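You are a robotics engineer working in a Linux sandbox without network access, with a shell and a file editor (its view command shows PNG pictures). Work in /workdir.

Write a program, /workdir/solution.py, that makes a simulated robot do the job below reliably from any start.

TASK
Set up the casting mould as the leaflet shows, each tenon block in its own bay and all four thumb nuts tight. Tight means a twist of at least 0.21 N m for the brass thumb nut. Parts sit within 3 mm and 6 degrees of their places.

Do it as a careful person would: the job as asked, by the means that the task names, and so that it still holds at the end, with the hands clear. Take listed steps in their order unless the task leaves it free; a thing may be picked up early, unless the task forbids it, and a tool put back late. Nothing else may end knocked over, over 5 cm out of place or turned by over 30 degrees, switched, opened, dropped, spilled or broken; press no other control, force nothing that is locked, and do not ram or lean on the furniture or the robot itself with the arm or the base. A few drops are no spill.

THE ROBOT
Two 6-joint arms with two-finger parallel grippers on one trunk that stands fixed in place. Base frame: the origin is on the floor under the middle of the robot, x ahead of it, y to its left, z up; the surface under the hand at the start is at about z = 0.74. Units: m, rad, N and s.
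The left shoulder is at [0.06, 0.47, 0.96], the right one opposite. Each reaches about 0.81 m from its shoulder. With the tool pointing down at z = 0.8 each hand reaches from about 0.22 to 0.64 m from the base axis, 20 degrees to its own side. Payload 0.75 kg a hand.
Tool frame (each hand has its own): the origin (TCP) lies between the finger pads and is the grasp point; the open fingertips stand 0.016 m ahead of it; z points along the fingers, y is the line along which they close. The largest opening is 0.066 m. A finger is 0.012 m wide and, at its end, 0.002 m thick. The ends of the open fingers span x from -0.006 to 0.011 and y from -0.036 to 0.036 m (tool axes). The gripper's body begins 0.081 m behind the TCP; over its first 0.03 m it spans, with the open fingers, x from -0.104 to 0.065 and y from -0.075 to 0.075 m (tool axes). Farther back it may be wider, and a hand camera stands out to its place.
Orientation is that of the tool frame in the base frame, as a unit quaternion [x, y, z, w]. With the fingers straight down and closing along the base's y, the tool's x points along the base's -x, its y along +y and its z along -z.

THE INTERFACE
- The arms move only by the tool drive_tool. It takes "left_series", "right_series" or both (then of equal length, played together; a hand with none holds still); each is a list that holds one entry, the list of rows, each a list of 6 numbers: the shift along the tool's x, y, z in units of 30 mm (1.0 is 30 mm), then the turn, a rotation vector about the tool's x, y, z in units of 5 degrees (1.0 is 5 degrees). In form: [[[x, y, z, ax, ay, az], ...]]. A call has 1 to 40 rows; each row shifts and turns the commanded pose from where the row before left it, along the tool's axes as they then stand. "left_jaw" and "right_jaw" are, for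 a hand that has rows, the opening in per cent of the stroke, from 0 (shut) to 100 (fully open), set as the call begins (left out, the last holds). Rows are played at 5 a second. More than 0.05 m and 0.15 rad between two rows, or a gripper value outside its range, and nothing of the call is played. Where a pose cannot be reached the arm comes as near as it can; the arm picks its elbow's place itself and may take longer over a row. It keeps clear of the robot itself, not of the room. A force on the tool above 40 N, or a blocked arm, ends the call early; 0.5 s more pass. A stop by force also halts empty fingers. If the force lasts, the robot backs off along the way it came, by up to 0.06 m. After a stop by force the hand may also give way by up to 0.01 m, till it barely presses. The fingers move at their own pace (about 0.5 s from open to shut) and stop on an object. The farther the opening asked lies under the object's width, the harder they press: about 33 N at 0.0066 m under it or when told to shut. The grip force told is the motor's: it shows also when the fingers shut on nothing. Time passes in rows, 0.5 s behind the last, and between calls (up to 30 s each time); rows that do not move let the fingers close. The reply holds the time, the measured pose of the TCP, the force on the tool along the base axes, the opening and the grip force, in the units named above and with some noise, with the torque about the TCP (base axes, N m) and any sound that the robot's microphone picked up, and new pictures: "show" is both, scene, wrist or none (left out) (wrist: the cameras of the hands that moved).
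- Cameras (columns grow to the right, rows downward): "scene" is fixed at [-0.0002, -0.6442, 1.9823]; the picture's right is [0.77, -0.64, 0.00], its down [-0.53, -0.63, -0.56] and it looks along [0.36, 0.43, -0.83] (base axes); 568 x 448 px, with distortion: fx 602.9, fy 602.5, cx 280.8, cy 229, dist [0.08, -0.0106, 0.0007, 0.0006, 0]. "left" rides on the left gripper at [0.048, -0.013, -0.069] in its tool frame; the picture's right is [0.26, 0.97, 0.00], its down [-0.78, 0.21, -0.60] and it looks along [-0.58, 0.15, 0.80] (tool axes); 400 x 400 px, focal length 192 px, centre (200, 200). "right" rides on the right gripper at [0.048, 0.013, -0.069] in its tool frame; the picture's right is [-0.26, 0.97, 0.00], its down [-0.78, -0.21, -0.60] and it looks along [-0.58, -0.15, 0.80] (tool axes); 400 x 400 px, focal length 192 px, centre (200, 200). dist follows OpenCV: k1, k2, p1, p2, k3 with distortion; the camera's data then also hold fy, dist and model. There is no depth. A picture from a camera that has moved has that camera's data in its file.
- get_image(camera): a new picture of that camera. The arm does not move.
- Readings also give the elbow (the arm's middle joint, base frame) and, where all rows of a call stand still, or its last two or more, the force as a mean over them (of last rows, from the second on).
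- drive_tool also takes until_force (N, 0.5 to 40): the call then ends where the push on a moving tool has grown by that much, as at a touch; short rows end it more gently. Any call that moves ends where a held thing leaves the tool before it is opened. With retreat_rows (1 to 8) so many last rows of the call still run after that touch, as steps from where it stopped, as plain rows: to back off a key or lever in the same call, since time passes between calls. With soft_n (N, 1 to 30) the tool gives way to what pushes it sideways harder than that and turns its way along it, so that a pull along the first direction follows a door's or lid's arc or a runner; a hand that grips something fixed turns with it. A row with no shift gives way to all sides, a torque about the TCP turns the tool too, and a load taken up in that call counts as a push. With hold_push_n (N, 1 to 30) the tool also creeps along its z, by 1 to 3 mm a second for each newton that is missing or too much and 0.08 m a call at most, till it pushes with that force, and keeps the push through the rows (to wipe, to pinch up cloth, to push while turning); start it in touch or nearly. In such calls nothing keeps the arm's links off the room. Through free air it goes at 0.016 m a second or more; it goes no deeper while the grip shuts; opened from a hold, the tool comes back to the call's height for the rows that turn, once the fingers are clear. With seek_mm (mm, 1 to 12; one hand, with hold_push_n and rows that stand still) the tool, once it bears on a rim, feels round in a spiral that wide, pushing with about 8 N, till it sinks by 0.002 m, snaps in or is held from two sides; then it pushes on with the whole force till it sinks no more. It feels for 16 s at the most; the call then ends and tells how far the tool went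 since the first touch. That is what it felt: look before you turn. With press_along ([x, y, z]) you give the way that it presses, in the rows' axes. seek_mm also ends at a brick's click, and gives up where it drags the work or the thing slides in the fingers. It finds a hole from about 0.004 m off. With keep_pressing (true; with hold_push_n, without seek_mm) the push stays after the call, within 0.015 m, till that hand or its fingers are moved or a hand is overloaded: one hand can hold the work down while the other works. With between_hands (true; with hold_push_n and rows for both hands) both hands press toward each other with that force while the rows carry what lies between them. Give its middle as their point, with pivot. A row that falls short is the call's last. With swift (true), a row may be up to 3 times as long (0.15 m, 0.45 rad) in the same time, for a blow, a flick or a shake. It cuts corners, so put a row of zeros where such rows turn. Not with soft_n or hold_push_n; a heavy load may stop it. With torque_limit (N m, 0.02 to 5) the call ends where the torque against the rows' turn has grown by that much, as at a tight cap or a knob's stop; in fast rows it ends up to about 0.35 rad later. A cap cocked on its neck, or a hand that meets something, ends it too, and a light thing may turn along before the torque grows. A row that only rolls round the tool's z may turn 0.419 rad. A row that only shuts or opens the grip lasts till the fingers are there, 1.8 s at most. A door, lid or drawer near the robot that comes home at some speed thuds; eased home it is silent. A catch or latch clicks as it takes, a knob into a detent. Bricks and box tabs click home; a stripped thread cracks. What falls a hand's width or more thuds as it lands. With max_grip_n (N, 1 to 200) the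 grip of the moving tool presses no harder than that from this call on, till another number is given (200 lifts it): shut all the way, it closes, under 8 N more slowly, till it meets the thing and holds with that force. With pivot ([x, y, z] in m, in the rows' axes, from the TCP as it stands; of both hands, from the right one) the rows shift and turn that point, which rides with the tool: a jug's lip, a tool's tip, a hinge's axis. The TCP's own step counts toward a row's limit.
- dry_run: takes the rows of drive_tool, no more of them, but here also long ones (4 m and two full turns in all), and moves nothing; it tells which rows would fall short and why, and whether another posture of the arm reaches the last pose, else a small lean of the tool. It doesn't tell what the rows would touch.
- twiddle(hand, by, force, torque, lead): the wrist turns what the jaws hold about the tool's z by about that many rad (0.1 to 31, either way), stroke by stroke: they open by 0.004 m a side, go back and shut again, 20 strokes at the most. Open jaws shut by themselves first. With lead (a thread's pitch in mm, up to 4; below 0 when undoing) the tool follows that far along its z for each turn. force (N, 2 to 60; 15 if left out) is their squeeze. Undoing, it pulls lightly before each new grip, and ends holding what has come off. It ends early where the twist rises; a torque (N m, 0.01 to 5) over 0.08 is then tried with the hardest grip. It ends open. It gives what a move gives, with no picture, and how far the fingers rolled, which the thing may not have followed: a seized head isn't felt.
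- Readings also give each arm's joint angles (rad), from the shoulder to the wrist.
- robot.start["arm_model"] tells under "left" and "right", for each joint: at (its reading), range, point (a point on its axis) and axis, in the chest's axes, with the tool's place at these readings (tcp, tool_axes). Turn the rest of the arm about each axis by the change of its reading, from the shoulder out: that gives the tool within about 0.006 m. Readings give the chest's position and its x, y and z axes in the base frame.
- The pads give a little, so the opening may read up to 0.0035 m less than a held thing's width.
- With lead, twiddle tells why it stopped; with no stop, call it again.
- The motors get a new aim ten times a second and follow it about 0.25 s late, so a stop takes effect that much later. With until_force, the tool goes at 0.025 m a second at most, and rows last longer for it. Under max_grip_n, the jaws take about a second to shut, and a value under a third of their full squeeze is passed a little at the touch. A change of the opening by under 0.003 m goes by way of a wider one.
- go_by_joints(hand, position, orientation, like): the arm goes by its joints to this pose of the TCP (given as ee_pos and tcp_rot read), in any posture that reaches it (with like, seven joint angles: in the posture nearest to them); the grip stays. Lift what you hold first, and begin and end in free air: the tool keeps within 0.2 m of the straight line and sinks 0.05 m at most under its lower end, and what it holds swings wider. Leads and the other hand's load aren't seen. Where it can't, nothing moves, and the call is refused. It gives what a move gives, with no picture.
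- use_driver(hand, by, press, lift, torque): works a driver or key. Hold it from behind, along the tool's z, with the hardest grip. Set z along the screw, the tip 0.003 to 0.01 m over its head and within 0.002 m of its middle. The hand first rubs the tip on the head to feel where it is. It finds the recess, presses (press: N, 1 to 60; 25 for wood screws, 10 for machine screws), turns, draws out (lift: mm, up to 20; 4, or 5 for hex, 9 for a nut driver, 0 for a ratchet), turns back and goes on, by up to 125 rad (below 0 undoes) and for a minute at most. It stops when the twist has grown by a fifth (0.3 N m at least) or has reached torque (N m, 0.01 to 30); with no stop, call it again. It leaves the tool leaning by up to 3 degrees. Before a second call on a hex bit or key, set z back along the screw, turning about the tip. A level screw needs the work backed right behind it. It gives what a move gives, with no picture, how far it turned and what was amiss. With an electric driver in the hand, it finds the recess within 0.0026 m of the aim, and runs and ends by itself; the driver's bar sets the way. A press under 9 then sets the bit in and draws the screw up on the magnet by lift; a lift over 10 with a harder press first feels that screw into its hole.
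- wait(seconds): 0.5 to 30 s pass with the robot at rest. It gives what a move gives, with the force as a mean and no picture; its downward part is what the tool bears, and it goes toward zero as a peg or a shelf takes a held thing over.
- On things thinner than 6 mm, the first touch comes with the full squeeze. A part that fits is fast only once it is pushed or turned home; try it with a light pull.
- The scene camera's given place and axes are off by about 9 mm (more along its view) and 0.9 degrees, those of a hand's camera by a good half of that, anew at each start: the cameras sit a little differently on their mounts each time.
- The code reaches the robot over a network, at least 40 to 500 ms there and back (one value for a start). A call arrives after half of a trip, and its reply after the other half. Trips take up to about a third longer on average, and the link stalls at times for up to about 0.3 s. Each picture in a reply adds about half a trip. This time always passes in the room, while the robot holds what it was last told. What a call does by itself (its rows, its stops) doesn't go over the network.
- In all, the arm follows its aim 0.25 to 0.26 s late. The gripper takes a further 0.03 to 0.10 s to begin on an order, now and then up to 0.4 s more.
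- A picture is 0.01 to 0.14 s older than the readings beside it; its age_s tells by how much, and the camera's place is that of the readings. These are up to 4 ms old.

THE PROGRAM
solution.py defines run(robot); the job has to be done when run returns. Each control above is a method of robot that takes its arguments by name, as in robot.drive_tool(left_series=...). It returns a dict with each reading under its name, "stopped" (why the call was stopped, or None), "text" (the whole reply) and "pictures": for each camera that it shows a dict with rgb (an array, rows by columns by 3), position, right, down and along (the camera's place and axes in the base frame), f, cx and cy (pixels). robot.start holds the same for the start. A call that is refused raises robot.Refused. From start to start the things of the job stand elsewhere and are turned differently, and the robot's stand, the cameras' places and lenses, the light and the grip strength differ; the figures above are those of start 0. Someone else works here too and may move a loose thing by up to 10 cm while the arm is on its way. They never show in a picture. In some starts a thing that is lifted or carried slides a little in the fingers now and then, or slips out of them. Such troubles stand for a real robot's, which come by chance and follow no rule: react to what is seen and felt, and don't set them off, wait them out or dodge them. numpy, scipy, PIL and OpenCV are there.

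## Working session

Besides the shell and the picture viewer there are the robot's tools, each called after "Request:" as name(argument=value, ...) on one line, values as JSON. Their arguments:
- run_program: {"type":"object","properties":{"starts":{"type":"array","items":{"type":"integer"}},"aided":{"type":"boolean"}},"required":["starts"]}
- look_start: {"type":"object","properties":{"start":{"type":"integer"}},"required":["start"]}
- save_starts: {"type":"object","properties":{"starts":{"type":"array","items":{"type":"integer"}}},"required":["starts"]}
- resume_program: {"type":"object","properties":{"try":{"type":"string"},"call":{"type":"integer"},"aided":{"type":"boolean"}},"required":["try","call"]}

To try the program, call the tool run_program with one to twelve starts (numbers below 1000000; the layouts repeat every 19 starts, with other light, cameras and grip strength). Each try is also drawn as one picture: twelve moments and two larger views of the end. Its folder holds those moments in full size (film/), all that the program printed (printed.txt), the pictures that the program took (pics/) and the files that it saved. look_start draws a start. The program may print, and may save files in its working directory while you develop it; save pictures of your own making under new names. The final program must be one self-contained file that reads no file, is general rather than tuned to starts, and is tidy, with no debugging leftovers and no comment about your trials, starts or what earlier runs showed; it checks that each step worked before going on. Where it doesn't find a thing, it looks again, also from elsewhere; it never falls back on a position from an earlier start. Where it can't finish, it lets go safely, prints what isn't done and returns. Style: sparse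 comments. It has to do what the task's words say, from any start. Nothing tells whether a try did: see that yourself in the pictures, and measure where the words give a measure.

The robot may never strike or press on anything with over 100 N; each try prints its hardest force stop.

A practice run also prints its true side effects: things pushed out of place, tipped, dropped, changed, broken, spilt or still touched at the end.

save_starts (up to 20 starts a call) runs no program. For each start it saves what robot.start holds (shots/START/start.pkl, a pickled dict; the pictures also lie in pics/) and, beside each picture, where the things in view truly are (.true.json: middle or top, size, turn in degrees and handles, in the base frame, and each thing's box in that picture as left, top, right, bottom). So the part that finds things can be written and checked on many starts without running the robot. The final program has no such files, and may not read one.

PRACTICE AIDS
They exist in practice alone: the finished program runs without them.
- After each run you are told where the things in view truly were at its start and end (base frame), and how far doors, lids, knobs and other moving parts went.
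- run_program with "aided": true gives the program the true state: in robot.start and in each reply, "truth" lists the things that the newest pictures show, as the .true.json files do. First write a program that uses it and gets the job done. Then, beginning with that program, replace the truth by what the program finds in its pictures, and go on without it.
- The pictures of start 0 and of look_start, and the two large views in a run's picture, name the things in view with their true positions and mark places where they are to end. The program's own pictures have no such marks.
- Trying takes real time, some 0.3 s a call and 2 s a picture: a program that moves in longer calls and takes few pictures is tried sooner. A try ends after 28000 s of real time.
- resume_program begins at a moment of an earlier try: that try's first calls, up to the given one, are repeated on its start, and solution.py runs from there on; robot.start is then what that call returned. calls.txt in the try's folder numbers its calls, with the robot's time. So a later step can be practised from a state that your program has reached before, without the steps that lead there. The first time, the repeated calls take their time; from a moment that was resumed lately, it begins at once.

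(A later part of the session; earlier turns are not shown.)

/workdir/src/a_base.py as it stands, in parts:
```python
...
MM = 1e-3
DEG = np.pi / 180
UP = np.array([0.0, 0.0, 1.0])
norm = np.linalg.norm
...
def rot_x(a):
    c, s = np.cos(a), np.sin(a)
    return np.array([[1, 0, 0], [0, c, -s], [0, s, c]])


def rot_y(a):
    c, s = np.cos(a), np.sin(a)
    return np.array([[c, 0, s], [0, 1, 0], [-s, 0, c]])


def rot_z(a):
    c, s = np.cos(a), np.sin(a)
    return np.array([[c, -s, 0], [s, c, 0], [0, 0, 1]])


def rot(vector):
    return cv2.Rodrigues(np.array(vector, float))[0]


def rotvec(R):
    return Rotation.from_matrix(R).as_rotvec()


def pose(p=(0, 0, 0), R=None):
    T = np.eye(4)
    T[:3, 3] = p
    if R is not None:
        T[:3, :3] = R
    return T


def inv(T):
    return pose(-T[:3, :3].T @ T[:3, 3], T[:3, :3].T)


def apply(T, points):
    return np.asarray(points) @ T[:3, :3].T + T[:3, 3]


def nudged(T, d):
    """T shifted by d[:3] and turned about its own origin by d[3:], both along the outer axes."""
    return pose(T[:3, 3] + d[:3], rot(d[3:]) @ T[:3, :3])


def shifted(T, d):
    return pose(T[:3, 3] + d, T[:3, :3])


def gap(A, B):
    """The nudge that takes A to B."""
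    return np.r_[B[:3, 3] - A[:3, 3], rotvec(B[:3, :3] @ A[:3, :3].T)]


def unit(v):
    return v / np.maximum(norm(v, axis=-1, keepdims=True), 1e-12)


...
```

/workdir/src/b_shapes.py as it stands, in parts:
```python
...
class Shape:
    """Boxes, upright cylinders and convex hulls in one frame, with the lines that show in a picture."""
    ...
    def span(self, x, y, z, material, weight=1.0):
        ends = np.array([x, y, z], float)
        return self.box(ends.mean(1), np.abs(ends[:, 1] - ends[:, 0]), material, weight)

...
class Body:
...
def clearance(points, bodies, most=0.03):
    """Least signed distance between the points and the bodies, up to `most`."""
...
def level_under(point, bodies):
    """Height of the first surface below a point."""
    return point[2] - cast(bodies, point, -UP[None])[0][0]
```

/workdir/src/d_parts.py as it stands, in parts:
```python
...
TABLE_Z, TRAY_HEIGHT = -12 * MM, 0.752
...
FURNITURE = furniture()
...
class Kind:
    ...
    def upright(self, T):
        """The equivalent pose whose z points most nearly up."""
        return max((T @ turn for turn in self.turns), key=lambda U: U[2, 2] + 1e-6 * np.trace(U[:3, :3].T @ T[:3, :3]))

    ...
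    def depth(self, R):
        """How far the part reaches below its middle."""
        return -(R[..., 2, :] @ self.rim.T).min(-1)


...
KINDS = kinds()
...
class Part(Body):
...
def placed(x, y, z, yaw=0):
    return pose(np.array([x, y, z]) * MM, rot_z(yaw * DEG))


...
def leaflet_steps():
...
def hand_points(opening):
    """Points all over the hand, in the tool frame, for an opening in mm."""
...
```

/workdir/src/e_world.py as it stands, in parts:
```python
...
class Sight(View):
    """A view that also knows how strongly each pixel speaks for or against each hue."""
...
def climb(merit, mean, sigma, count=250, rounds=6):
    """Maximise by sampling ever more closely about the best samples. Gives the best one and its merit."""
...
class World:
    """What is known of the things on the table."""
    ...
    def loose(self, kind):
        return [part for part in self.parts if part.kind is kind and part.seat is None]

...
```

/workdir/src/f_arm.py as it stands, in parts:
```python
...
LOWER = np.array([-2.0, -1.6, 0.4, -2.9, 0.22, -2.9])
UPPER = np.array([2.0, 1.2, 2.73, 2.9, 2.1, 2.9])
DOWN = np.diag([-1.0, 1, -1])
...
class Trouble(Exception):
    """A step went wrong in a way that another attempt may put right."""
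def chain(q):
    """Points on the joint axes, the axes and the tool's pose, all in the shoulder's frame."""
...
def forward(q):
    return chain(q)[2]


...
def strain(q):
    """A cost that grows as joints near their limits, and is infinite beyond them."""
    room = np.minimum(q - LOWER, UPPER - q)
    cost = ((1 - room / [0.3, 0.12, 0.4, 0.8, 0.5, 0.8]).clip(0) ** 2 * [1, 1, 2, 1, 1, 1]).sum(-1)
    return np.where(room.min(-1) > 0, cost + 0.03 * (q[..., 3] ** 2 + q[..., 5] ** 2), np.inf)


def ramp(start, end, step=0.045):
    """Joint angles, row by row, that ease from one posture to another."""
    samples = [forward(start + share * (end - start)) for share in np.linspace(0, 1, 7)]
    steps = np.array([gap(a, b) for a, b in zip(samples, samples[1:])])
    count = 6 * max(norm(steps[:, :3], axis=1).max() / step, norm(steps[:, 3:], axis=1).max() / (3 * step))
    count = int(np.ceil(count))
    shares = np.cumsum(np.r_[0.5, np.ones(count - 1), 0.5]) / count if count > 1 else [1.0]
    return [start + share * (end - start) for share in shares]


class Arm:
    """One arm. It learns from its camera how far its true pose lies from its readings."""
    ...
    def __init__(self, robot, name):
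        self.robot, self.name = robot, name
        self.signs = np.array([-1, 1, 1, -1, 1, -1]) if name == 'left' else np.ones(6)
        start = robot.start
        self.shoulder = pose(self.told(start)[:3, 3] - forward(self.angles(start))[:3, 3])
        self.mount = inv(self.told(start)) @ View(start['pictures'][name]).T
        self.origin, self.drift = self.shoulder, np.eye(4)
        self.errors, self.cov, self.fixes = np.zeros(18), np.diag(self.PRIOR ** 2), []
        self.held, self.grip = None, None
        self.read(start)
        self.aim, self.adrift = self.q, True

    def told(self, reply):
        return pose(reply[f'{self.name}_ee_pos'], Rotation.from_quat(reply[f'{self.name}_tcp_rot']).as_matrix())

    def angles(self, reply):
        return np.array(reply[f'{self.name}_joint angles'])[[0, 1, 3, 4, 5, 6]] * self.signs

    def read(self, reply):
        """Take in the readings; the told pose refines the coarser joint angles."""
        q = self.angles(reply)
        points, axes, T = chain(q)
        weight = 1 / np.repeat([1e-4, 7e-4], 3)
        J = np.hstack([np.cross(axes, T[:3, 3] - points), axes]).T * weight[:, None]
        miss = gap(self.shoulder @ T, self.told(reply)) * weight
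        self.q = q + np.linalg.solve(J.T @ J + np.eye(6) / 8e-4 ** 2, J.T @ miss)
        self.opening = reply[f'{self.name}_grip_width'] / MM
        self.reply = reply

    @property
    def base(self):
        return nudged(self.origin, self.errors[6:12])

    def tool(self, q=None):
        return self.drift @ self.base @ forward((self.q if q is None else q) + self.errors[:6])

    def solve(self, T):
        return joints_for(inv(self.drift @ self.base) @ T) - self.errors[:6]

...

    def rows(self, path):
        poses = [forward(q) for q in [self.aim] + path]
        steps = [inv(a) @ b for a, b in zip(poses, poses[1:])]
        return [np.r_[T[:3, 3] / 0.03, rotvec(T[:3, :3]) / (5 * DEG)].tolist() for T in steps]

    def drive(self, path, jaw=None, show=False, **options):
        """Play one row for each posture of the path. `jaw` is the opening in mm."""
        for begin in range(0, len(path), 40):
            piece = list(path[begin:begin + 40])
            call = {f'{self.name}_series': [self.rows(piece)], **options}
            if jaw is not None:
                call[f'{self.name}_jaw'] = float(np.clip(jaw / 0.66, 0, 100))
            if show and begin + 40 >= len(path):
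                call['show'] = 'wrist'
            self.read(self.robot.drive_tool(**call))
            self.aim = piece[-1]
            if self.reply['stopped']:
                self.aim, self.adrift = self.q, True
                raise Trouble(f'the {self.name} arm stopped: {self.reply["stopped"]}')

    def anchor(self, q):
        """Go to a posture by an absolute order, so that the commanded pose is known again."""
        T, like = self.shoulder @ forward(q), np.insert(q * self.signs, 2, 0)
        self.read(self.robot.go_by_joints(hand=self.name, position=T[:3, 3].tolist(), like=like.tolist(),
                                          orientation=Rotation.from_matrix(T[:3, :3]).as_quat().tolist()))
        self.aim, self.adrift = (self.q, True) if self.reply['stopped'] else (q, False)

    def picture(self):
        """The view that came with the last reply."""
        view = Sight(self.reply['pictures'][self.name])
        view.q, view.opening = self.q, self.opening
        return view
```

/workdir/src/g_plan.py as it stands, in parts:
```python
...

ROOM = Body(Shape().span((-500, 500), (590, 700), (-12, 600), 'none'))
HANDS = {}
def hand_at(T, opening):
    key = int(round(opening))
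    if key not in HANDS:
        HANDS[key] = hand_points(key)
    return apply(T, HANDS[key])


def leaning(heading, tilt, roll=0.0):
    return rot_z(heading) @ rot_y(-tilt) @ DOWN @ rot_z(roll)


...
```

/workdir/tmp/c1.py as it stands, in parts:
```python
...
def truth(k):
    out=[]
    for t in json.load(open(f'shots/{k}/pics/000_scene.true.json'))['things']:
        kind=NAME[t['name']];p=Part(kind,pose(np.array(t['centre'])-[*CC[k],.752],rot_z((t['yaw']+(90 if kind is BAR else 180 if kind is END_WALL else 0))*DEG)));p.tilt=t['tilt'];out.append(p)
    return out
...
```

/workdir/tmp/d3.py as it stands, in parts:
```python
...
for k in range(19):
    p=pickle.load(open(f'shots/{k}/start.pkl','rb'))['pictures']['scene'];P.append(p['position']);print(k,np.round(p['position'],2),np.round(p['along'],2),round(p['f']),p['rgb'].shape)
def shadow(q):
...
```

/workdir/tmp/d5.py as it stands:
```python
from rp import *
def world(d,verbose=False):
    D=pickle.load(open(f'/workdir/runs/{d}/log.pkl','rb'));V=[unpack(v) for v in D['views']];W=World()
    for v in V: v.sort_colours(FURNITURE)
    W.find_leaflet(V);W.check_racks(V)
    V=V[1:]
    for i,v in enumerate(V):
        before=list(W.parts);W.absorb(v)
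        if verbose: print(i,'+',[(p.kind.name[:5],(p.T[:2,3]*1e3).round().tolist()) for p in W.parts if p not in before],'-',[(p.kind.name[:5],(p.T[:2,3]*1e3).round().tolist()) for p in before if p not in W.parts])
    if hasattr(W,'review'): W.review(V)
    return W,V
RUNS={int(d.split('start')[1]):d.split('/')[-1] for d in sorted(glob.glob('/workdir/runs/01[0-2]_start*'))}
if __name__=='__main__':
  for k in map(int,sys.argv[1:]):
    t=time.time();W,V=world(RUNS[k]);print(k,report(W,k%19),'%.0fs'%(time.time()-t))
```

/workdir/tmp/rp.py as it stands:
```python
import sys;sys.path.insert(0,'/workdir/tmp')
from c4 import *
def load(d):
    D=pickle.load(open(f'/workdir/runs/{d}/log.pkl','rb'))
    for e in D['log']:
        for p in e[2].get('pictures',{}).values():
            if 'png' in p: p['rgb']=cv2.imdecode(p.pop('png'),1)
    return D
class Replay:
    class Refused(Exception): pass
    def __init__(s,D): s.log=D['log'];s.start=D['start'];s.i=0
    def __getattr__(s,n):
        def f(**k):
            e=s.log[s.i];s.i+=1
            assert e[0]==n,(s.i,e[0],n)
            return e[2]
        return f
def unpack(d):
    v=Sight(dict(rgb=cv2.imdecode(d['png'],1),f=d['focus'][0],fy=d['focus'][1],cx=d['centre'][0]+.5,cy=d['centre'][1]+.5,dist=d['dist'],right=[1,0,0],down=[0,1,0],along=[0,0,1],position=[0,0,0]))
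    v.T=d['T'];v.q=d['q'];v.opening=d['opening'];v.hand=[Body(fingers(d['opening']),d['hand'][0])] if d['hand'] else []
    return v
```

```bash
cd /workdir && export OPENBLAS_NUM_THREADS=1 && python3 - <<'E'
s=open('src/f_arm.py').read()
s=s.replace('''def ramp(start''','''def lag(q, way):
    """How far the soft joints come to rest from their aim, given the way each last moved."""
    reach = np.hypot(*chain(q)[0][3, :2])
    return np.array([0, 0.036 * reach, 0.009, 0, 0, 0]) - way * np.array([0.004, 0.027 * reach, 0.008, 0.004, 0.004, 0.004])


def ramp(start''')
s=s.replace('''        self.held, self.grip = None, None
        self.read(start)
        self.aim, self.adrift = self.q, True
''','''        self.held, self.grip, self.grip_cov = None, None, None
        self.read(start)
        self.lose_aim()

    def lose_aim(self):
        self.aim, self.wanted, self.way, self.trim, self.adrift = self.q, self.q, np.zeros(6), np.zeros(6), True
''')
old=s[s.index("    def read(self, reply):"):s.index("    @property\n    def base")]
s=s.replace(old,'''    def read(self, reply):
        self.q = self.refined(self.angles(reply), self.told(reply), 8e-4)
        self.opening = reply[f'{self.name}_grip_width'] / MM
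        self.reply = reply

    def refined(self, q, told, doubt):
        """Joint angles that agree better with the told pose of the tool, which is read more finely."""
        points, axes, T = chain(q)
        weight = 1 / np.repeat([1e-4, 7e-4], 3)
        J = np.hstack([np.cross(axes, T[:3, 3] - points), axes]).T * weight[:, None]
        return q + np.linalg.solve(J.T @ J + np.eye(6) / doubt ** 2, J.T @ (gap(self.shoulder @ T, told) * weight))

''')
old=s[s.index("    def rows(self, path):"):]
s=s.replace(old,'''    def rows(self, path):
        """Rows for drive_tool, each with the posture that it aims at."""
        rows, last = [], self.aim
        for q in path:
            step = gap(forward(last), forward(q))
            parts = int(max(norm(step[:3]) / 0.047, norm(step[3:]) / 0.14)) + 1
            for aim in np.linspace(last, q, parts + 1)[1:]:
                T, last = inv(forward(last)) @ forward(aim), aim
                rows.append((np.r_[T[:3, 3] / 0.03, rotvec(T[:3, :3]) / (5 * DEG)].tolist(), aim))
        return rows

    def drive(self, path, jaw=None, **options):
        """Aim at the postures of a path one after another. `jaw` is the opening in mm."""
        rows = self.rows(path)
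        if jaw is not None:
            options[f'{self.name}_jaw'] = float(np.clip(jaw / 0.66, 0, 100))
        for begin in range(0, len(rows), 40):
            series, aims = zip(*rows[begin:begin + 40])
            self.read(self.robot.drive_tool(**{f'{self.name}_series': [list(series)]}, **options))
            self.aim = aims[-1]
            if self.reply['stopped']:
                self.lose_aim()
                raise Trouble(f'the {self.name} arm stopped: {self.reply["stopped"]}')

    def follow(self, path, jaw=None, **options):
        """Pass through postures, aiming beyond them by the joints' lag."""
        aims = []
        for q in path:
            self.way, self.wanted = (self.way + (q - self.wanted) / 0.002).clip(-1, 1), q
            aims.append(q - lag(q, self.way) + self.trim)
        self.drive(aims, jaw, **options)

    def glide(self, T, step, jaw=None):
        """Go straight to a pose, in rows of `step` at the most."""
        start = self.tool(self.wanted)
        way = gap(start, T)
        count = int(max(norm(way[:3]), 0.1 * norm(way[3:])) / step) + 1
        self.follow([self.solve(nudged(start, way * (k + 1) / count)) for k in range(count)], jaw)

    def set_jaw(self, jaw, rows=2):
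        self.drive([self.aim] * rows, jaw)

    def miss(self, T, points):
        """How far points of the tool frame lie from where a pose wants them; height counts for less."""
        return norm((apply(self.tool(), points) - apply(T, points)) * [1, 1, 0.4], axis=1).max()

    def land(self, T, points, tolerance, tries=6):
        """Come down to a pose again and again, every joint always from the same side, until it is met."""
        target = self.solve(T)
        lead = self.solve(shifted(T, 0.012 * UP)) - target
        lead = np.where(np.abs(lead) > 0.007, lead, 0.007 * np.where(np.abs(lead) > 0.002, np.sign(lead), 1))
        for _ in range(tries):
            self.follow([target + share * lead for share in (1, 1, 0.7, 0.4, 0.15, 0)])
            if self.miss(T, points) < tolerance:
                return True
            self.trim = (self.trim + 0.8 * (target - self.q)).clip(-0.04, 0.04)
        return False

    def press(self, depth, step=2.5 * MM):
        """Aim lower by `depth`; where something is in the way, the soft arm bears on it lightly."""
        self.glide(shifted(self.tool(self.wanted), -depth * UP), step)

    def relax(self, jaw=None):
        """Take the aim back to the height that the hand has, so that it stops bearing down."""
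        T = self.tool(self.wanted)
        self.wanted = self.solve(shifted(T, max(self.tool()[2, 3] - T[2, 3], 0) * UP))
        self.follow([self.wanted], jaw)

    def anchor(self, q):
        """Go to a posture by an absolute order, so that the commanded pose is known again."""
        T, like = self.shoulder @ forward(q), np.insert(q * self.signs, 2, 0)
        self.read(self.robot.go_by_joints(hand=self.name, position=T[:3, 3].tolist(), like=like.tolist(),
                                          orientation=Rotation.from_matrix(T[:3, :3]).as_quat().tolist()))
        self.lose_aim()
        if not self.reply['stopped']:
            self.aim, self.adrift = q, False

    def picture(self):
        view = Sight(self.robot.get_image(camera=self.name)['pictures'][self.name])
        view.q = self.q = self.refined(self.q, view.T @ inv(self.mount), 3e-3)
        view.opening = self.opening
        return view

''')
open('src/f_arm.py','w').write(s)

s=open('src/g_plan.py').read()
s=s.rstrip('\n')+'''


PINCH = np.array([2.5, 0, 12]) * MM
TIPS = np.array([(x, 0, 16) for x in (-2.3, 7.3)]) * MM
BULK = hand_points(10)[ConvexHull(hand_points(10)).vertices]
SKEWS = [(0, 0)] + [(a, b) for a in (-7, 0, 7) for b in (-7, 0, 7) if a or b] + [(14, 0), (-14, 0), (0, 14), (0, -14)]
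HOVER = 0.045


class Grasps:
    """The ways to hold a kind of part: the tool's poses in the part's frame, the widths in mm, and costs."""

    def __init__(self, kind):
        rows = []
        for axis, along, across in self.pinches(kind):
            long, short = (k for k in range(3) if k != axis)
            closing, step = np.eye(3)[axis], 5 if kind.is_round else 10
            for sign, angle in itertools.product((1,) if kind.is_round else (1, -1), np.arange(0, 360, step) * DEG):
                ahead = rot(closing * angle) @ np.eye(3)[short]
                R = np.column_stack([np.cross(sign * closing, ahead), sign * closing, ahead])
                for u, w in itertools.product(along, across):
                    point = (u * np.eye(3)[long] + w * np.eye(3)[short]) * MM
                    if kind is NUT or w * ahead[short] <= 0 and (kind not in BLOCKS or u * ahead[long] <= 0):
                        shallow = abs(w) * MM / kind.half[short]
                        cost = 0.35 * (u / (12 if kind in BLOCKS else 30)) ** 2 + 0.5 * shallow ** 2
                        rows.append((pose(point - R @ PINCH, R), 2 * kind.half[axis] / MM, cost))
        self.tools, self.widths, self.costs = (np.array(column) for column in zip(*rows))

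    @staticmethod
    def pinches(kind):
        """For each axis that the fingers may close along: where they may pinch, along and across the part (mm)."""
        def both(*values):
            return sorted({sign * value for value in values for sign in (1, -1)})

        if kind in BLOCKS:
            return [(0, both(0, 7), both(0, 7)), (1, both(0, 10), both(0, 7)), (2, both(0, 10), both(0, 7))]
        return {END_WALL: [(1, both(0, 8, 39, 47, 54), both(8, 15))],
                BAY_WALL: [(1, both(0, 12, 24, 36, 46, 55, 63), both(7, 14))],
                BAR: [(1, both(0, 15, 30, 45, 60), both(0, 1.5, 3))],
                WASHER: [(1, [0], both(0, 1.5, 3))],
                NUT: [(1, [0], [2, 4])]}[kind]


GRASPS = {kind: Grasps(kind) for kind in KINDS}


def spun(kind, T):
    return [T @ pose(R=rot_z(a * DEG)) for a in range(0, 360, 10 if kind.is_round else 360)]


def hand_fits(T, opening, scene, care=1.0):
    points = hand_at(np.eye(4), opening)
    near = points[:, 2] > -0.035
    points = apply(T, points)
    return all(clearance(points[some], scene, margin) >= margin
               for some, margin in ((near, 1.2 * MM * care), (~near, 6 * MM * care)))


class Site:
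    """Poses that a part may have, and what it costs each arm to be there with each grasp."""

    def __init__(self, arms, kind, poses, surcharges, scene, gaps, rise, care, tools=None, skews=SKEWS[:1]):
        self.kind, self.scene, self.gaps, self.care, self.known = kind, scene + [ROOM], gaps, care, {}
        self.widths = GRASPS[kind].widths
        self.tools = GRASPS[kind].tools if tools is None else tools
        twists = np.array([pose(PINCH) @ pose(R=rot(np.array([a, 0, b]) * DEG)) @ pose(-PINCH) for a, b in skews])
        self.poses, self.twists = np.repeat(poses, len(skews), 0), np.tile(twists, (len(poses), 1, 1))
        surcharges = np.add.outer(surcharges * np.ones(len(poses)), 0.15 * norm(skews, axis=1)).ravel()
        self.cost = np.full((len(arms), len(self.poses), len(self.tools)), np.inf, np.float32)
        for k, (where, twist) in enumerate(zip(self.poses, self.twists)):
            T = where @ self.tools @ twist
            bottom = where[2, 3] - kind.depth(where[:3, :3])
            lean = np.arccos(-T[:, 2, 2].clip(-1, 1))
            fine = (lean < 66 * DEG) & ((T[:, 2, :3] @ TIPS.T).min(1) + T[:, 2, 3] > bottom)
            fine &= (T[:, 2, :3] @ BULK.T).min(1) + T[:, 2, 3] > TABLE_Z
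            low, high = T[fine], T[fine] + pose(rise * UP) - np.eye(4)
            for a, arm in enumerate(arms):
                self.cost[a, k, fine] = (np.maximum(strain(arm.solve(low)), strain(arm.solve(high)))
                                         + 0.6 * lean[fine] ** 2 + surcharges[k])

    def tool(self, k, n):
        return self.poses[k] @ self.tools[n] @ self.twists[k]

    def allows(self, k, n, width=None):
        """The widest opening that leaves the hand room, or 0; then that grasp is struck off."""
        if (k, n) not in self.known:
            T, width, scene = self.tool(k, n), width or self.widths[n], self.scene + [Body(self.kind.shape, self.poses[k])]
            openings = [min(width + 2 * g, 66) for g in self.gaps] if hand_fits(T, width, self.scene, self.care) else []
            self.known[k, n] = next((o for o in openings if hand_fits(T, o, scene, self.care)), 0)
            if not self.known[k, n]:
                self.cost[:, k, n] = np.inf
        return self.known[k, n]

    def best(self, a, n, width=None):
        """The cheapest pose that an arm can serve with a grasp, or None."""
        while np.isfinite(self.cost[a, :, n].min()):
            k = self.cost[a, :, n].argmin()
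            if self.allows(k, n, width):
                return k
        return None


def seat_site(arms, seat, scene, care, tools=None):
    drops = [0.0] + [drop * MM for drop in (3, 6, 10, 14) if drop * MM < seat.entry - 7 * MM and seat.kind is not NUT]
    poses = [shifted(T, drop * UP) for drop in drops for turn in seat.kind.turns for T in spun(seat.kind, seat.T @ turn)]
    surcharges = np.repeat(drops, len(poses) // len(drops)) / (8 * MM)
    return Site(arms, seat.kind, poses, surcharges, scene, (6, 4, 2.5), seat.entry + 0.03, care, tools)


def staging_site(arms, kind, scene, care, tools=None):
    """Free, level places where a part can be put down to be taken anew."""
    rests = [turn[:3, :3] for turn in kind.turns]
    if kind in BLOCKS:
        rests = [rot_x(a * DEG) for a in range(0, 360, 90)]
    elif kind is NUT:
        rests += [rot_y(np.pi / 2), rot_y(-np.pi / 2)]
    spots = [(x, y) for y in (-40, 40, -120, 120, -200, 200, -290, 290) for x in (-185, -225)]
    spots += [(x, y) for y in (-290, 250) for x in (-50, 40)]
    poses, used = [], []
    for spot in np.array(spots) * MM:
        level = level_under(np.r_[spot, 0.2], FURNITURE)
        if len(used) > 6 or any(norm(spot - other) < 0.06 for other in used):
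            continue
        for R in (rot_z(yaw * DEG) @ rest for yaw in range(0, 360, 30) for rest in rests):
            T = pose((*spot, level + kind.depth(R)), R)
            outline = apply(T, kind.rim)
            outline[:, 2] = level + 0.008
            if outline[:, 0].min() > -0.29 and clearance(outline, [body for body in scene if body is not TABLE], 0.02) > (
                    0.018 if level < -MM else 0.007) and clearance(outline, [b for b in scene if isinstance(b, Part)]) > 0.02:
                poses.append(T)
        used += [spot] * any(np.allclose(T[:2, 3], spot) for T in poses)
    surcharges = np.array([2.0 * (kind.is_round and abs(T[2, 2]) < 0.5) for T in poses])
    return Site(arms, kind, np.reshape(poses, (-1, 4, 4)), surcharges, scene, (8, 5), HOVER, care, tools)


class Plan:
    """The first leg of a part's way to its seat: who takes it how, and where it is put down if not in its seat."""

    def __init__(self, cost, arm, source, k, n, stop=None):
        self.cost, self.arm, self.stop = cost, arm, stop
        self.start, self.grasp, self.twist = source.poses[k], source.tools[n], source.twists[k]
        self.width, self.opening = source.widths[n], source.allows(k, n)


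def direct_plan(arms, source, target, costs):
    total = source.cost.min(1) + 1.5 * target.cost.min(1) + costs
    while np.isfinite(total.min()):
        a, n = np.unravel_index(total.argmin(), total.shape)
        k = source.best(a, n) if target.best(a, n) is not None else None
        cost = source.cost[a, :, n].min() + 1.5 * target.cost[a, :, n].min() + costs[n]
        if k is not None and cost <= total[a, n]:
            return Plan(cost, arms[a], source, k, n)
        total[a, n] = cost if k is not None else np.inf
    return None


def staged_plan(arms, source, staging, target, costs, stops):
    """The cheapest way to the seat with so many stops on the table."""
    for site in (source, target):
        for a, n in np.argwhere(np.isfinite(site.cost.min(1))):
            site.best(a, n)
    while len(staging.poses):
        holding, resting = [1.5 * target.cost.min(1) + costs], []
        for _ in range(stops):
            resting.append((staging.cost + holding[-1][:, None]).min((0, 2)) + 2.0)
            holding.append((staging.cost + resting[-1][:, None]).min(1) + 0.5 * costs)
        total = source.cost.min(1) + holding.pop()
        if not np.isfinite(total.min()):
            break
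        first = a, n = np.unravel_index(total.argmin(), total.shape)
        visits = []
        while resting:
            k = (staging.cost[a, :, n] + resting.pop()).argmin()
            visits.append((k, n))
            a, n = np.unravel_index((staging.cost[:, k] + holding.pop()).argmin(), total.shape)
            visits.append((k, n))
        if all([staging.allows(*visit) for visit in visits]):
            return Plan(total.min(), arms[first[0]], source, source.best(*first), first[1], staging.poses[visits[0][0]])
    return None


def plan_for(arms, part, seat, scene, patience=4.0):
    """How to begin bringing a part to its seat, or None. A dear direct way is weighed against ways with stops."""
    kind, costs = part.kind, GRASPS[part.kind].costs
    for care in (1.0, 0.4):
        source = Site(arms, kind, spun(kind, part.T), 0, scene, (9, 6, 4), HOVER, care, skews=SKEWS)
        target = seat_site(arms, seat, scene, care)
        plans = [direct_plan(arms, source, target, costs)]
        if plans[0] is None or plans[0].cost > patience:
            staging = staging_site(arms, kind, scene, care)
            for stops in (1, 2, 3):
                if stops == 1 or not any(plans):
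                    plans.append(staged_plan(arms, source, staging, target, costs, stops))
        if any(plans):
            return min(filter(None, plans), key=lambda plan: plan.cost)
    return None

'''
open('src/g_plan.py','w').write(s)
E
cat > tmp/p1.py <<'E'
from d5 import *
import os
def cached(k):
    f=f'tmp/w{k}.pkl'
    if not os.path.exists(f):
        W,V=world(RUNS[k]);pickle.dump(([(KINDS.index(p.kind),p.T) for p in W.parts],LEAFLET.T),open(f,'wb'))
    P,LEAFLET.T=pickle.load(open(f,'rb'));W=World();W.parts=[Part(KINDS[i],T) for i,T in P]
    class R: start=pickle.load(open(f'shots/{k}/start.pkl','rb'))
    arms=[Arm(R,n) for n in('left','right')]
    for a in arms: a.origin=inv(pose((*CC[k],.752)))@a.shoulder
    return W,arms
def desc(p):
    T=p.start@p.grasp;u=apply(p.grasp,PINCH)*1e3
    return '%s c%.1f lean%.0f u%s o%.0f%s'%(p.arm.name[0],p.cost,np.degrees(np.arccos(-T[2,2])),u.round().astype(int).tolist(),p.opening-p.width,'' if np.allclose(p.twist,np.eye(4)) else ' SKEW')
if __name__=='__main__':
 print({k.name:len(g.tools) for k,g in GRASPS.items()})
 for k in map(int,sys.argv[1:]):
  W,arms=cached(k);print('start',k)
  for step in leaflet_steps():
    for seat in step:
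        t=time.time();L=W.loose(seat.kind)
        if not L: print('none');continue
        part=min(L,key=lambda p:norm(p.T[:3,3]-seat.T[:3,3]));out=[]
        for _ in range(4):
            p=plan_for(arms,part,seat,W.scene(part))
            if p is None: out.append('FAIL %s'%(part.T[:3,3]*1e3).round());break
            out.append(desc(p))
            if p.stop is None: break
            part.T=part.kind.upright(p.stop)
        part.T=seat.T;part.seat=seat;print(' ',seat.kind.name[:5],' > '.join(out),'%.1fs'%(time.time()-t))
E
python3 tmp/p1.py 4 2
```

```text
{'red tenon block': 876, 'green tenon block': 876, 'blue tenon block': 876, 'end wall': 1296, 'bay wall': 1872, 'clamp bar': 1944, 'washer': 216, 'thumb nut': 144}
start 4
  blue  r c2.7 lean0 u[0, 0, 0] o18 > l c0.7 lean30 u[0, -7, 0] o18 1.9s
  green r c2.7 lean4 u[0, 0, 0] o18 > l c0.7 lean20 u[-10, 0, 7] o18 2.3s
  red t r c2.4 lean0 u[0, 0, 0] o18 > l c0.3 lean20 u[0, 0, 7] o18 2.8s
  end w l c3.2 lean20 u[8, 0, 8] o18 > r c0.5 lean30 u[0, 0, 8] o18 3.2s
  end w l c2.9 lean10 u[8, 0, 15] o18 SKEW 0.0s
  bay w FAIL [ 37. 256.  21.] 8.4s
  bay w l c1.7 lean50 u[12, 0, 14] o18 0.1s
  bay w l c0.7 lean30 u[12, 0, 7] o18 0.1s
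  bay w l c0.6 lean20 u[-12, 0, 14] o18 0.2s
  clamp r c4.3 lean40 u[-45, 0, 1] o18 > l c0.7 lean20 u[-15, 0, 1] o18 7.2s
  clamp r c1.6 lean30 u[-30, 0, 1] o18 0.1s
  washe r c3.2 lean5 u[0, 0, 1] o18 > l c1.1 lean40 u[0, 0, 3] o18 4.4s
  washe r c1.8 lean50 u[0, 0, 3] o18 0.4s
  washe r c0.8 lean30 u[0, 0, 3] o18 0.6s
  washe r c0.7 lean10 u[0, 0, 3] o18 0.5s
  thumb l c1.0 lean40 u[0, 0, 2] o18 0.3s
  thumb FAIL [ 185. -284.   -1.] 3.4s
  thumb l c0.1 lean0 u[0, 0, 2] o18 0.3s
  thumb r c0.1 lean10 u[0, 0, 2] o18 0.3s
start 2
  blue  FAIL [ 206. -295.    4.] 4.0s
  green r c2.1 lean10 u[0, 0, 0] o18 > l c0.0 lean0 u[0, 0, 0] o18 2.6s
  red t r c2.1 lean0 u[0, 0, 0] o18 > l c0.0 lean0 u[0, 0, 0] o18 2.8s
  end w l c0.4 lean20 u[0, 0, 8] o18 0.0s
  end w l c0.3 lean0 u[0, 0, 15] o18 0.1s
  bay w l c1.1 lean30 u[-24, 0, 14] o18 0.5s
  bay w l c0.2 lean10 u[0, 0, 7] o18 0.1s
  bay w l c0.1 lean0 u[0, 0, 7] o18 0.1s
  bay w l c0.1 lean0 u[0, 0, 7] o18 0.1s
  clamp l c1.5 lean40 u[-15, 0, 2] o18 0.1s
  clamp r c4.2 lean0 u[60, 0, 3] o8 SKEW > l c0.1 lean10 u[0, 0, 0] o18 20.1s
  washe r c2.6 lean15 u[0, 0, 3] o18 > l c0.3 lean15 u[0, 0, 3] o18 3.9s
  washe l c0.6 lean30 u[0, 0, 3] o18 0.6s
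  washe l c0.7 lean25 u[0, 0, 3] o18 0.5s
  washe r c0.6 lean25 u[0, 0, 3] o18 0.8s
  thumb l c0.2 lean15 u[0, 0, 2] o18 0.3s
  thumb l c0.4 lean9 u[0, 0, 2] o18 0.3s
  thumb l c0.1 lean10 u[0, 0, 2] o18 0.3s
  thumb r c0.5 lean25 u[0, 0, 2] o18 0.3s
```

```bash
cd /workdir && export OPENBLAS_NUM_THREADS=1 && cat > tmp/p2.py <<'E'
from p1 import *
def probe(site,arms,top=6):
    out=[]
    for a,k,n in np.argwhere(np.isfinite(site.cost)):
        T=site.tool(k,n);P=hand_at(np.eye(4),site.widths[n]+6);near=P[:,2]>-.035;P=apply(T,P);sc=site.scene+[Body(site.kind.shape,site.poses[k])]
        c=[clearance(P[m],sc)*1e3 for m in(near,~near)];out.append((min(c[0]/1.2,c[1]/6),a,c,site.cost[a,k,n],np.degrees(np.arccos(-T[2,2])),apply(site.tools[n],PINCH)*1e3,site.poses[k][2,3]*1e3,arms[a].solve(T)))
    print(len(out))
    for o in sorted(out,key=lambda o:-o[0])[:top]: print(o[1],np.round(o[2],1),'cost %.1f lean %.0f'%o[3:5],o[5].round(),'z %.0f'%o[6],o[7].round(2))
W,arms=cached(4);steps=leaflet_steps()
for seat in steps[0]+steps[1]:
    p=W.loose(seat.kind)[0];p.T=seat.T;p.seat=seat
probe(seat_site(arms,steps[2][0],W.scene(),1),arms)
nut=max(W.loose(NUT),key=lambda p:p.T[0,3]);nut.T=placed(189,-284,-4)
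probe(Site(arms,NUT,spun(NUT,nut.T),0,W.scene(nut),(9,6,4),HOVER,1,skews=SKEWS),arms)
W,arms=cached(2);b=W.loose(BLOCKS[2])[0]
probe(Site(arms,b.kind,[b.T],0,W.scene(b),(9,6,4),HOVER,1,skews=SKEWS),arms)
E
python3 tmp/p2.py
```

```text
0
849
1 [-2.3  1.4] cost 1.1 lean 50 [0. 0. 2.] z -4 [ 0.39  1.11  0.99 -0.97  0.36  1.2 ]
1 [-2.3  3.4] cost 1.1 lean 50 [0. 0. 4.] z -4 [ 0.39  1.1   0.99 -0.97  0.36  1.19]
1 [-2.4  1.2] cost 2.6 lean 50 [0. 0. 2.] z -4 [ 0.38  1.11  1.   -0.96  0.34  1.2 ]
1 [-2.4  3.2] cost 2.6 lean 50 [0. 0. 4.] z -4 [ 0.38  1.1   1.   -0.96  0.34  1.19]
1 [-2.4  1.2] cost 2.6 lean 50 [0. 0. 2.] z -4 [ 0.39  1.11  0.98 -0.97  0.37  1.19]
1 [-2.4  3.2] cost 2.5 lean 50 [0. 0. 4.] z -4 [ 0.39  1.11  0.99 -0.97  0.37  1.19]
48
1 [-1.7 12.1] cost 3.1 lean 42 [0. 0. 7.] z 4 [ 0.53  1.17  0.74 -0.59  0.65  1.17]
1 [-1.7 12.1] cost 3.0 lean 42 [0. 0. 7.] z 4 [ 0.54  1.16  0.77 -0.6   0.64 -1.94]
1 [-2.5 -5.5] cost 3.1 lean 51 [0. 0. 7.] z 4 [ 0.57  1.14  0.9  -1.04  0.56 -1.55]
1 [-2.5  9.1] cost 3.1 lean 51 [0. 0. 7.] z 4 [ 0.57  1.14  0.89 -1.02  0.56  1.57]
1 [-2.5 16.4] cost 2.8 lean 42 [0. 7. 7.] z 4 [ 0.55  1.14  0.82 -0.63  0.63 -1.91]
1 [-2.5 16.4] cost 2.8 lean 42 [0. 7. 7.] z 4 [ 0.54  1.14  0.8  -0.61  0.64  1.21]
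```

```bash
cd /workdir && export OPENBLAS_NUM_THREADS=1 && cat > tmp/p3.py <<'E'
from p1 import *
W,arms=cached(4);a=arms[1]
def search(kind,T0,scene,w,umax,wmax,skew):
    def tool(x):
        R=rot_z(x[0])@rot_x(x[4])@rot_y(-x[1])@DOWN;p=T0[:3,3]+rot_z(x[0])@[x[2],0,x[3]]
        return pose(p-R@PINCH,R)
    P=hand_at(np.eye(4),w+6);near=P[:,2]>-.035
    def merit(X):
        o=[]
        for x in X:
            T=tool(x);q=a.solve(T)
            pen=300*(max(q[1]-1.19,0)+max(.42-q[2],0))+1e3*(max(abs(x[2])-umax,0)+max(x[3]-wmax,0))*3+100*max(abs(x[4])-skew,0)
            Q=apply(T,P);o.append(min(clearance(Q[near],scene)*1e3,clearance(Q[~near],scene)*1e3/3)-pen)
        return np.array(o)
    x,m=climb(merit,(.3,.6,0,wmax,0),np.array([.4,.2,.003,.002,skew+1e-6]),150,7);print(umax,wmax,skew,'->',round(m,1),(x[[0,1,4]]/DEG).round(),(x[2:4]*1e3).round(1))
for u,w,s in((0,.004,0),(0,.006,0),(.004,.006,0),(.006,.008,0),(.004,.006,.3),(.008,.008,0)): search(NUT,placed(189,-284,-4),FURNITURE,30,u,w,s)
print([ (k,(t.T[:2,3]*1e3).round(),t.kind.name[:5],round(norm(t.T[:2,3]+CC[k]-[.06,.47*np.sign(t.T[1,3]+CC[k][1])]),3)) for k in range(19) for t in truth(k) if t.T[0,3]>.16])
E
python3 tmp/p3.py
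```

```text
0 0.004 0 -> -2.5 [ 0. 49.  0.] [ 0.  -1.6]
0 0.006 0 -> -2.5 [ 6. 39.  0.] [0.  5.6]
0.004 0.006 0 -> -1.8 [-0. 41.  0.] [3.1 1.9]
0.006 0.008 0 -> 0.5 [ 0. 39.  0.] [4.8 7.8]
0.004 0.006 0.3 -> -1.7 [ 0. 42.  4.] [3.2 5.4]
0.008 0.008 0 -> -1.2 [ 4. 36.  0.] [-0.5  8. ]
[(0, array([196., 324.]), 'end w', np.float64(0.643)), (0, array([ 234., -273.]), 'washe', np.float64(0.704)), (0, array([ 259., -365.]), 'washe', np.float64(0.706)), (0, array([ 191., -342.]), 'thumb', np.float64(0.644)), (2, array([ 206., -295.]), 'blue ', np.float64(0.706)), (4, array([ 189., -284.]), 'thumb', np.float64(0.705)), (5, array([178.,  64.]), 'end w', np.float64(0.676)), (5, array([207., 321.]), 'end w', np.float64(0.643)), (5, array([ 229., -319.]), 'washe', np.float64(0.718)), (6, array([ 223., -256.]), 'blue ', np.float64(0.717)), (7, array([ 193., -315.]), 'green', np.float64(0.701)), (8, array([ 200., -343.]), 'red t', np.float64(0.652)), (9, array([ 215., -353.]), 'thumb', np.float64(0.714)), (10, array([ 224., -343.]), 'red t', np.float64(0.688)), (11, array([ 166., -405.]), 'thumb', np.float64(0.657)), (13, array([ 218., -296.]), 'red t', np.float64(0.698)), (15, array([ 185., -277.]), 'thumb', np.float64(0.695)), (16, array([ 209., -336.]), 'washe', np.float64(0.663)), (17, array([ 195., -299.]), 'blue ', np.float64(0.707)), (17, array([194., 306.]), 'end w', np.float64(0.694)), (18, array([ 218., -345.]), 'blue ', np.float64(0.718))]
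```

```bash
cd /workdir && export OPENBLAS_NUM_THREADS=1 && python3 - <<'E'
s=open('src/f_arm.py').read()
s=s.replace("UPPER = np.array([2.0, 1.2,","UPPER = np.array([2.0, 1.21,")
open('src/f_arm.py','w').write(s)
s=open('src/g_plan.py').read()
s=s.replace("ROOM = Body(Shape().span((-500, 500), (590, 700), (-12, 600), 'none'))","ROOM = Body(Shape().span((0, 1000), (640, 800), (700, 1400), 'none'))")
s=s.replace("SKEWS = [(0, 0)] + [(a, b) for a in (-7, 0, 7) for b in (-7, 0, 7) if a or b] + [(14, 0), (-14, 0), (0, 14), (0, -14)]","SKEWS = list(itertools.product((0, -7, 7), repeat=2))")
old=s[s.index("def hand_fits("):s.index("class Site:")]
s=s.replace(old,'''def hand_room(T, opening, scene, most):
    """Clearance of the hand, where the bulk behind the fingers needs four times as much as they do."""
    points = hand_at(np.eye(4), opening)
    near = points[:, 2] > -0.035
    points = apply(T, points)
    room = clearance(points[near], scene, most)
    return min(room, clearance(points[~near], scene, 4 * most) / 4) if room > -3 * MM else room


''')
s=s.replace('''            openings = [min(width + 2 * g, 66) for g in self.gaps] if hand_fits(T, width, self.scene, self.care) else []
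            self.known[k, n] = next((o for o in openings if hand_fits(T, o, scene, self.care)), 0)
''','''            margin = self.margin
            openings = [min(width + 2 * g, 66) for g in self.gaps] * int(hand_room(T, width, self.scene, margin) >= margin)
            self.known[k, n] = next((o for o in openings if hand_room(T, o, scene, margin) >= margin), 0)
''')
s=s.replace("self.gaps, self.care, self.known = kind, scene + [ROOM], gaps, care, {}","self.gaps, self.margin, self.known = kind, scene + [ROOM], gaps, margin, {}")
s=s.replace("for care in (1.0, 0.4):","for margin in (1.4 * MM, 0.6 * MM):").replace(", care",", margin")
old=s[s.index("    drops = [0.0]"):s.index("    return Site(arms, seat.kind")]
s=s.replace(old,'''    """The poses in which a part may be let go: in its seat, or far enough in to slide the rest of the way."""
    kind, poses, surcharges = seat.kind, [], []
    ways = {BAY_WALL: [(0, 0), (6, 0), (14, 0), (24, 0), (31, 4), (31, -4), (34, 6), (34, -6), (36, 8), (36, -8)],
            BAR: [(0, 0), (3, 0), (8, 0)], WASHER: [(0, 0), (2, 0), (6, 0)]}
    for drop, tilt in ways.get(kind, [(0, 0)]):
        middle = pose(((seat.entry + drop * MM) / 2 - kind.half[2]) * UP)
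        T = seat.T @ middle @ pose(R=rot_x(tilt * DEG)) @ inv(middle) @ pose(drop * MM * UP)
        alike = [same for turn in kind.turns for same in spun(kind, T @ turn)]
        poses, surcharges = poses + alike, surcharges + [drop / 16 + abs(tilt) / 8] * len(alike)
''')
s=s.replace("return Site(arms, seat.kind, poses, surcharges, scene, (6, 4, 2.5), seat.entry + 0.03, margin, tools)","return Site(arms, kind, poses, np.array(surcharges), scene, (6, 4, 2.5), 0.03, margin, tools)")
old=s[s.index("class Plan:"):s.index("def direct_plan")]
s=s.replace(old,'''class Plan:
    """The first leg of a part's way to its seat: who takes it how, and where it is put down if not in its seat."""

    def __init__(self, cost, arm, tool, width, opening, direct=False, stop=None):
        self.cost, self.arm, self.tool, self.width, self.opening = cost, arm, tool, width, opening
        self.direct, self.stop = direct, stop


''')
s=s.replace("return Plan(cost, arms[a], source, k, n)","return Plan(cost, arms[a], source.tool(k, n), source.widths[n], source.allows(k, n), True)")
s=s.replace('''            return Plan(total.min(), arms[first[0]], source, source.best(*first), first[1], staging.poses[visits[0][0]])
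    return None
''','''            (a, n), k = first, source.best(*first)
            return Plan(total.min(), arms[a], source.tool(k, n), source.widths[n], source.allows(k, n),
                        stop=staging.poses[visits[0][0]])
    return None


def awkward_plan(arms, part, scene):
    """A shallow or askew hold on a part that no regular grasp reaches, to carry it to a better place."""
    kind, plans = part.kind, []
    arm = min(arms, key=lambda arm: norm(arm.base[:3, 3] - part.T[:3, 3]))
    outward = part.T[:3, 3] - arm.base[:3, 3]
    pad = np.array([(x, 0, z) for x in np.linspace(-2, 7, 5) for z in (15.5, 13, 10, 7)]) * MM

    def hold(x, axis):
        R = rot_z(x[0]) @ rot_x(x[1]) @ leaning(0, x[2], np.pi * (x[6] > 0))
        closing = R[:, 1] @ part.T[:3, :3]
        normal = unit(closing * [1, 1, 0]) if kind.is_round else np.eye(3)[axis]
        T = pose(apply(part.T, x[3:6] - normal * (x[3:6] @ normal)) - R @ PINCH, R)
        skew, width = np.arccos(min(abs(closing @ normal), 1)), 2 * kind.half[axis] / MM
        return T, skew, width, min(width + 9 + 40 * skew, 66)

    def merit(x, axis):
        T, skew, _, opening = hold(x, axis)
        q, inside = arm.solve(T), kind.half - np.abs(apply(inv(part.T) @ T, pad))
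        if kind.is_round:
            inside[:, 0] = 7.5 * MM - norm(kind.half[:2] - inside[:, :2], axis=1)
        bite = inside[:, [0, 2] if kind.is_round else np.arange(3) != axis].min(1).max() / MM
        beyond = np.maximum(q - UPPER, LOWER - q) + 0.015
        flaws = 200 * beyond.clip(0).sum() + 2 * max(3.5 - bite, 0) + 30 * max(skew - 0.45, 0)
        value = 0.3 * min(bite, 6) - 3 * skew - 20 * norm(x[3:6]) - flaws
        if flaws > 8:
            return value - 8
        return value + min(hand_room(T, opening, scene + [ROOM, part], 2 * MM), hand_room(T, opening - 8, scene, 2 * MM)) / MM

    for axis in [1] if kind.is_round else [k for k in range(3) if kind.half[k] < 0.025 and abs(part.T[2, k]) < 0.7]:
        for _ in range(2):
            x, value = climb(lambda swarm: np.array([merit(x, axis) for x in swarm]),
                             (np.arctan2(outward[1], outward[0]), 0, 0.55, *(0.6 * kind.half * part.T[2, :3]), -0.7),
                             np.array([0.7, 0.2, 0.25, *(0.45 * kind.half), 1]), 300, 8)
            T, _, width, opening = hold(x, axis)
            if value > -2 and np.isfinite(strain(arm.solve(T))):
                plans.append(Plan(20 - value, arm, T, width, opening))
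    return min(plans, key=lambda plan: plan.cost, default=None)
''')
s=s.replace('''            return min(filter(None, plans), key=lambda plan: plan.cost)
    return None
''','''            return min(filter(None, plans), key=lambda plan: plan.cost)
    return awkward_plan(arms, part, scene)
''')
open('src/g_plan.py','w').write(s)
s=open('tmp/p1.py').read()
s=s.replace("    return W,arms","    ROOM.T=inv(pose((*CC[k],.752)))\n    return W,arms")
s=s.replace("def desc(p):\n    T=p.start@p.grasp;u=apply(p.grasp,PINCH)*1e3","def desc(p,part):\n    T=p.tool;G=inv(part.T)@T;u=apply(G,PINCH)*1e3;sk=np.degrees(np.arcsin(abs(G[2,1])) if part.kind.is_round else np.arccos(min(1,np.abs(G[:3,1]).max())))")
s=s.replace("'' if np.allclose(p.twist,np.eye(4)) else ' SKEW'","'' if sk<1 else ' SKEW%.0f'%sk").replace("desc(p))","desc(p,part))")
s=s.replace("            if p.stop is None: break\n","""            if p.direct:
                st=seat_site([p.arm],seat,W.scene(part),.0006,(inv(part.T)@p.tool)[None]);k=st.best(0,0,p.width)
                if k is not None and st.poses[k][2,3]-seat.T[2,3]>.001: out.append('drop%.0f'%((st.poses[k][2,3]-seat.T[2,3])*1e3))
                break
            if p.stop is None:
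                st=staging_site([p.arm],part.kind,W.scene(part),.0006,(inv(part.T)@p.tool)[None]);p.stop=st.poses[st.best(0,0,p.width)]
""")
s=s.replace("print(' ',seat.kind","(len(out)>2 or not p or p.cost>2.5 or 'SKEW' in out[0]) and print(' ',seat.kind")
open('tmp/p1.py','w').write(s)
E
python3 tmp/p1.py 4 2 0 5 > tmp/o1 & python3 tmp/p1.py 6 7 8 9 10; wait; cat tmp/o1
```

```text
{'red tenon block': 876, 'green tenon block': 876, 'blue tenon block': 876, 'end wall': 1296, 'bay wall': 1872, 'clamp bar': 1944, 'washer': 216, 'thumb nut': 144}
start 6
  clamp l c3.6 lean40 u[-45, 0, 2] o8 SKEW7 0.1s
start 7
  green r c4.6 lean40 u[0, 0, 7] o18 SKEW7 > l c0.5 lean20 u[0, 0, 0] o18 1.9s
  end w l c5.1 lean31 u[39, 0, 15] o18 SKEW7 > l c0.4 lean10 u[8, 0, 15] o18 1.9s
  bay w l c6.6 lean60 u[63, 0, 14] o18 > drop14 5.0s
start 8
  blue  l c2.7 lean50 u[0, 7, -7] o18 SKEW7 0.0s
  bay w l c2.5 lean30 u[46, 0, 14] o18 1.8s
start 9
  green l c2.7 lean40 u[0, 7, 7] o18 SKEW7 0.0s
  end w l c5.1 lean31 u[39, 0, 15] o18 SKEW7 > l c0.4 lean10 u[8, 0, 15] o18 1.8s
  bay w l c6.7 lean60 u[63, 0, 14] o18 > drop14 5.0s
  washe r c3.0 lean45 u[0, 0, 3] o18 SKEW5 > drop2 0.9s
  thumb r c6.3 lean40 u[0, 0, 4] o18 SKEW5 > r c1.6 lean50 u[0, 0, 2] o18 1.5s
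start 10
  clamp l c3.6 lean40 u[-45, 0, 2] o8 SKEW7 0.1s
{'red tenon block': 876, 'green tenon block': 876, 'blue tenon block': 876, 'end wall': 1296, 'bay wall': 1872, 'clamp bar': 1944, 'washer': 216, 'thumb nut': 144}
start 4
  end w l c5.2 lean31 u[39, 0, 15] o18 SKEW7 > l c0.4 lean10 u[8, 0, 15] o18 2.0s
  bay w l c6.8 lean60 u[63, 0, 14] o18 > drop14 5.2s
  thumb r c18.9 lean35 u[6, 3, 8] o25 SKEW23 > r c1.6 lean50 u[0, 0, 2] o18 15.1s
start 2
  blue  r c16.9 lean45 u[0, 0, 11] o16 SKEW10 > l c0.6 lean30 u[0, 0, 0] o18 29.9s
  clamp r c18.7 lean16 u[-1, 0, 6] o21 SKEW17 > l c0.1 lean10 u[0, 0, 1] o18 37.2s
start 0
  end w l c16.8 lean32 u[0, 0, 7] o15 SKEW9 > r c2.3 lean0 u[0, 0, 8] o18 > l c0.2 lean0 u[0, 0, 15] o18 23.3s
  washe r c2.6 lean35 u[0, 0, 3] o18 1.0s
start 5
  end w l c17.3 lean47 u[-2, 0, 21] o18 SKEW13 > l c0.7 lean20 u[-8, 0, 8] o18 15.7s
  end w l c3.6 lean12 u[54, 0, 15] o18 SKEW7 0.2s
```

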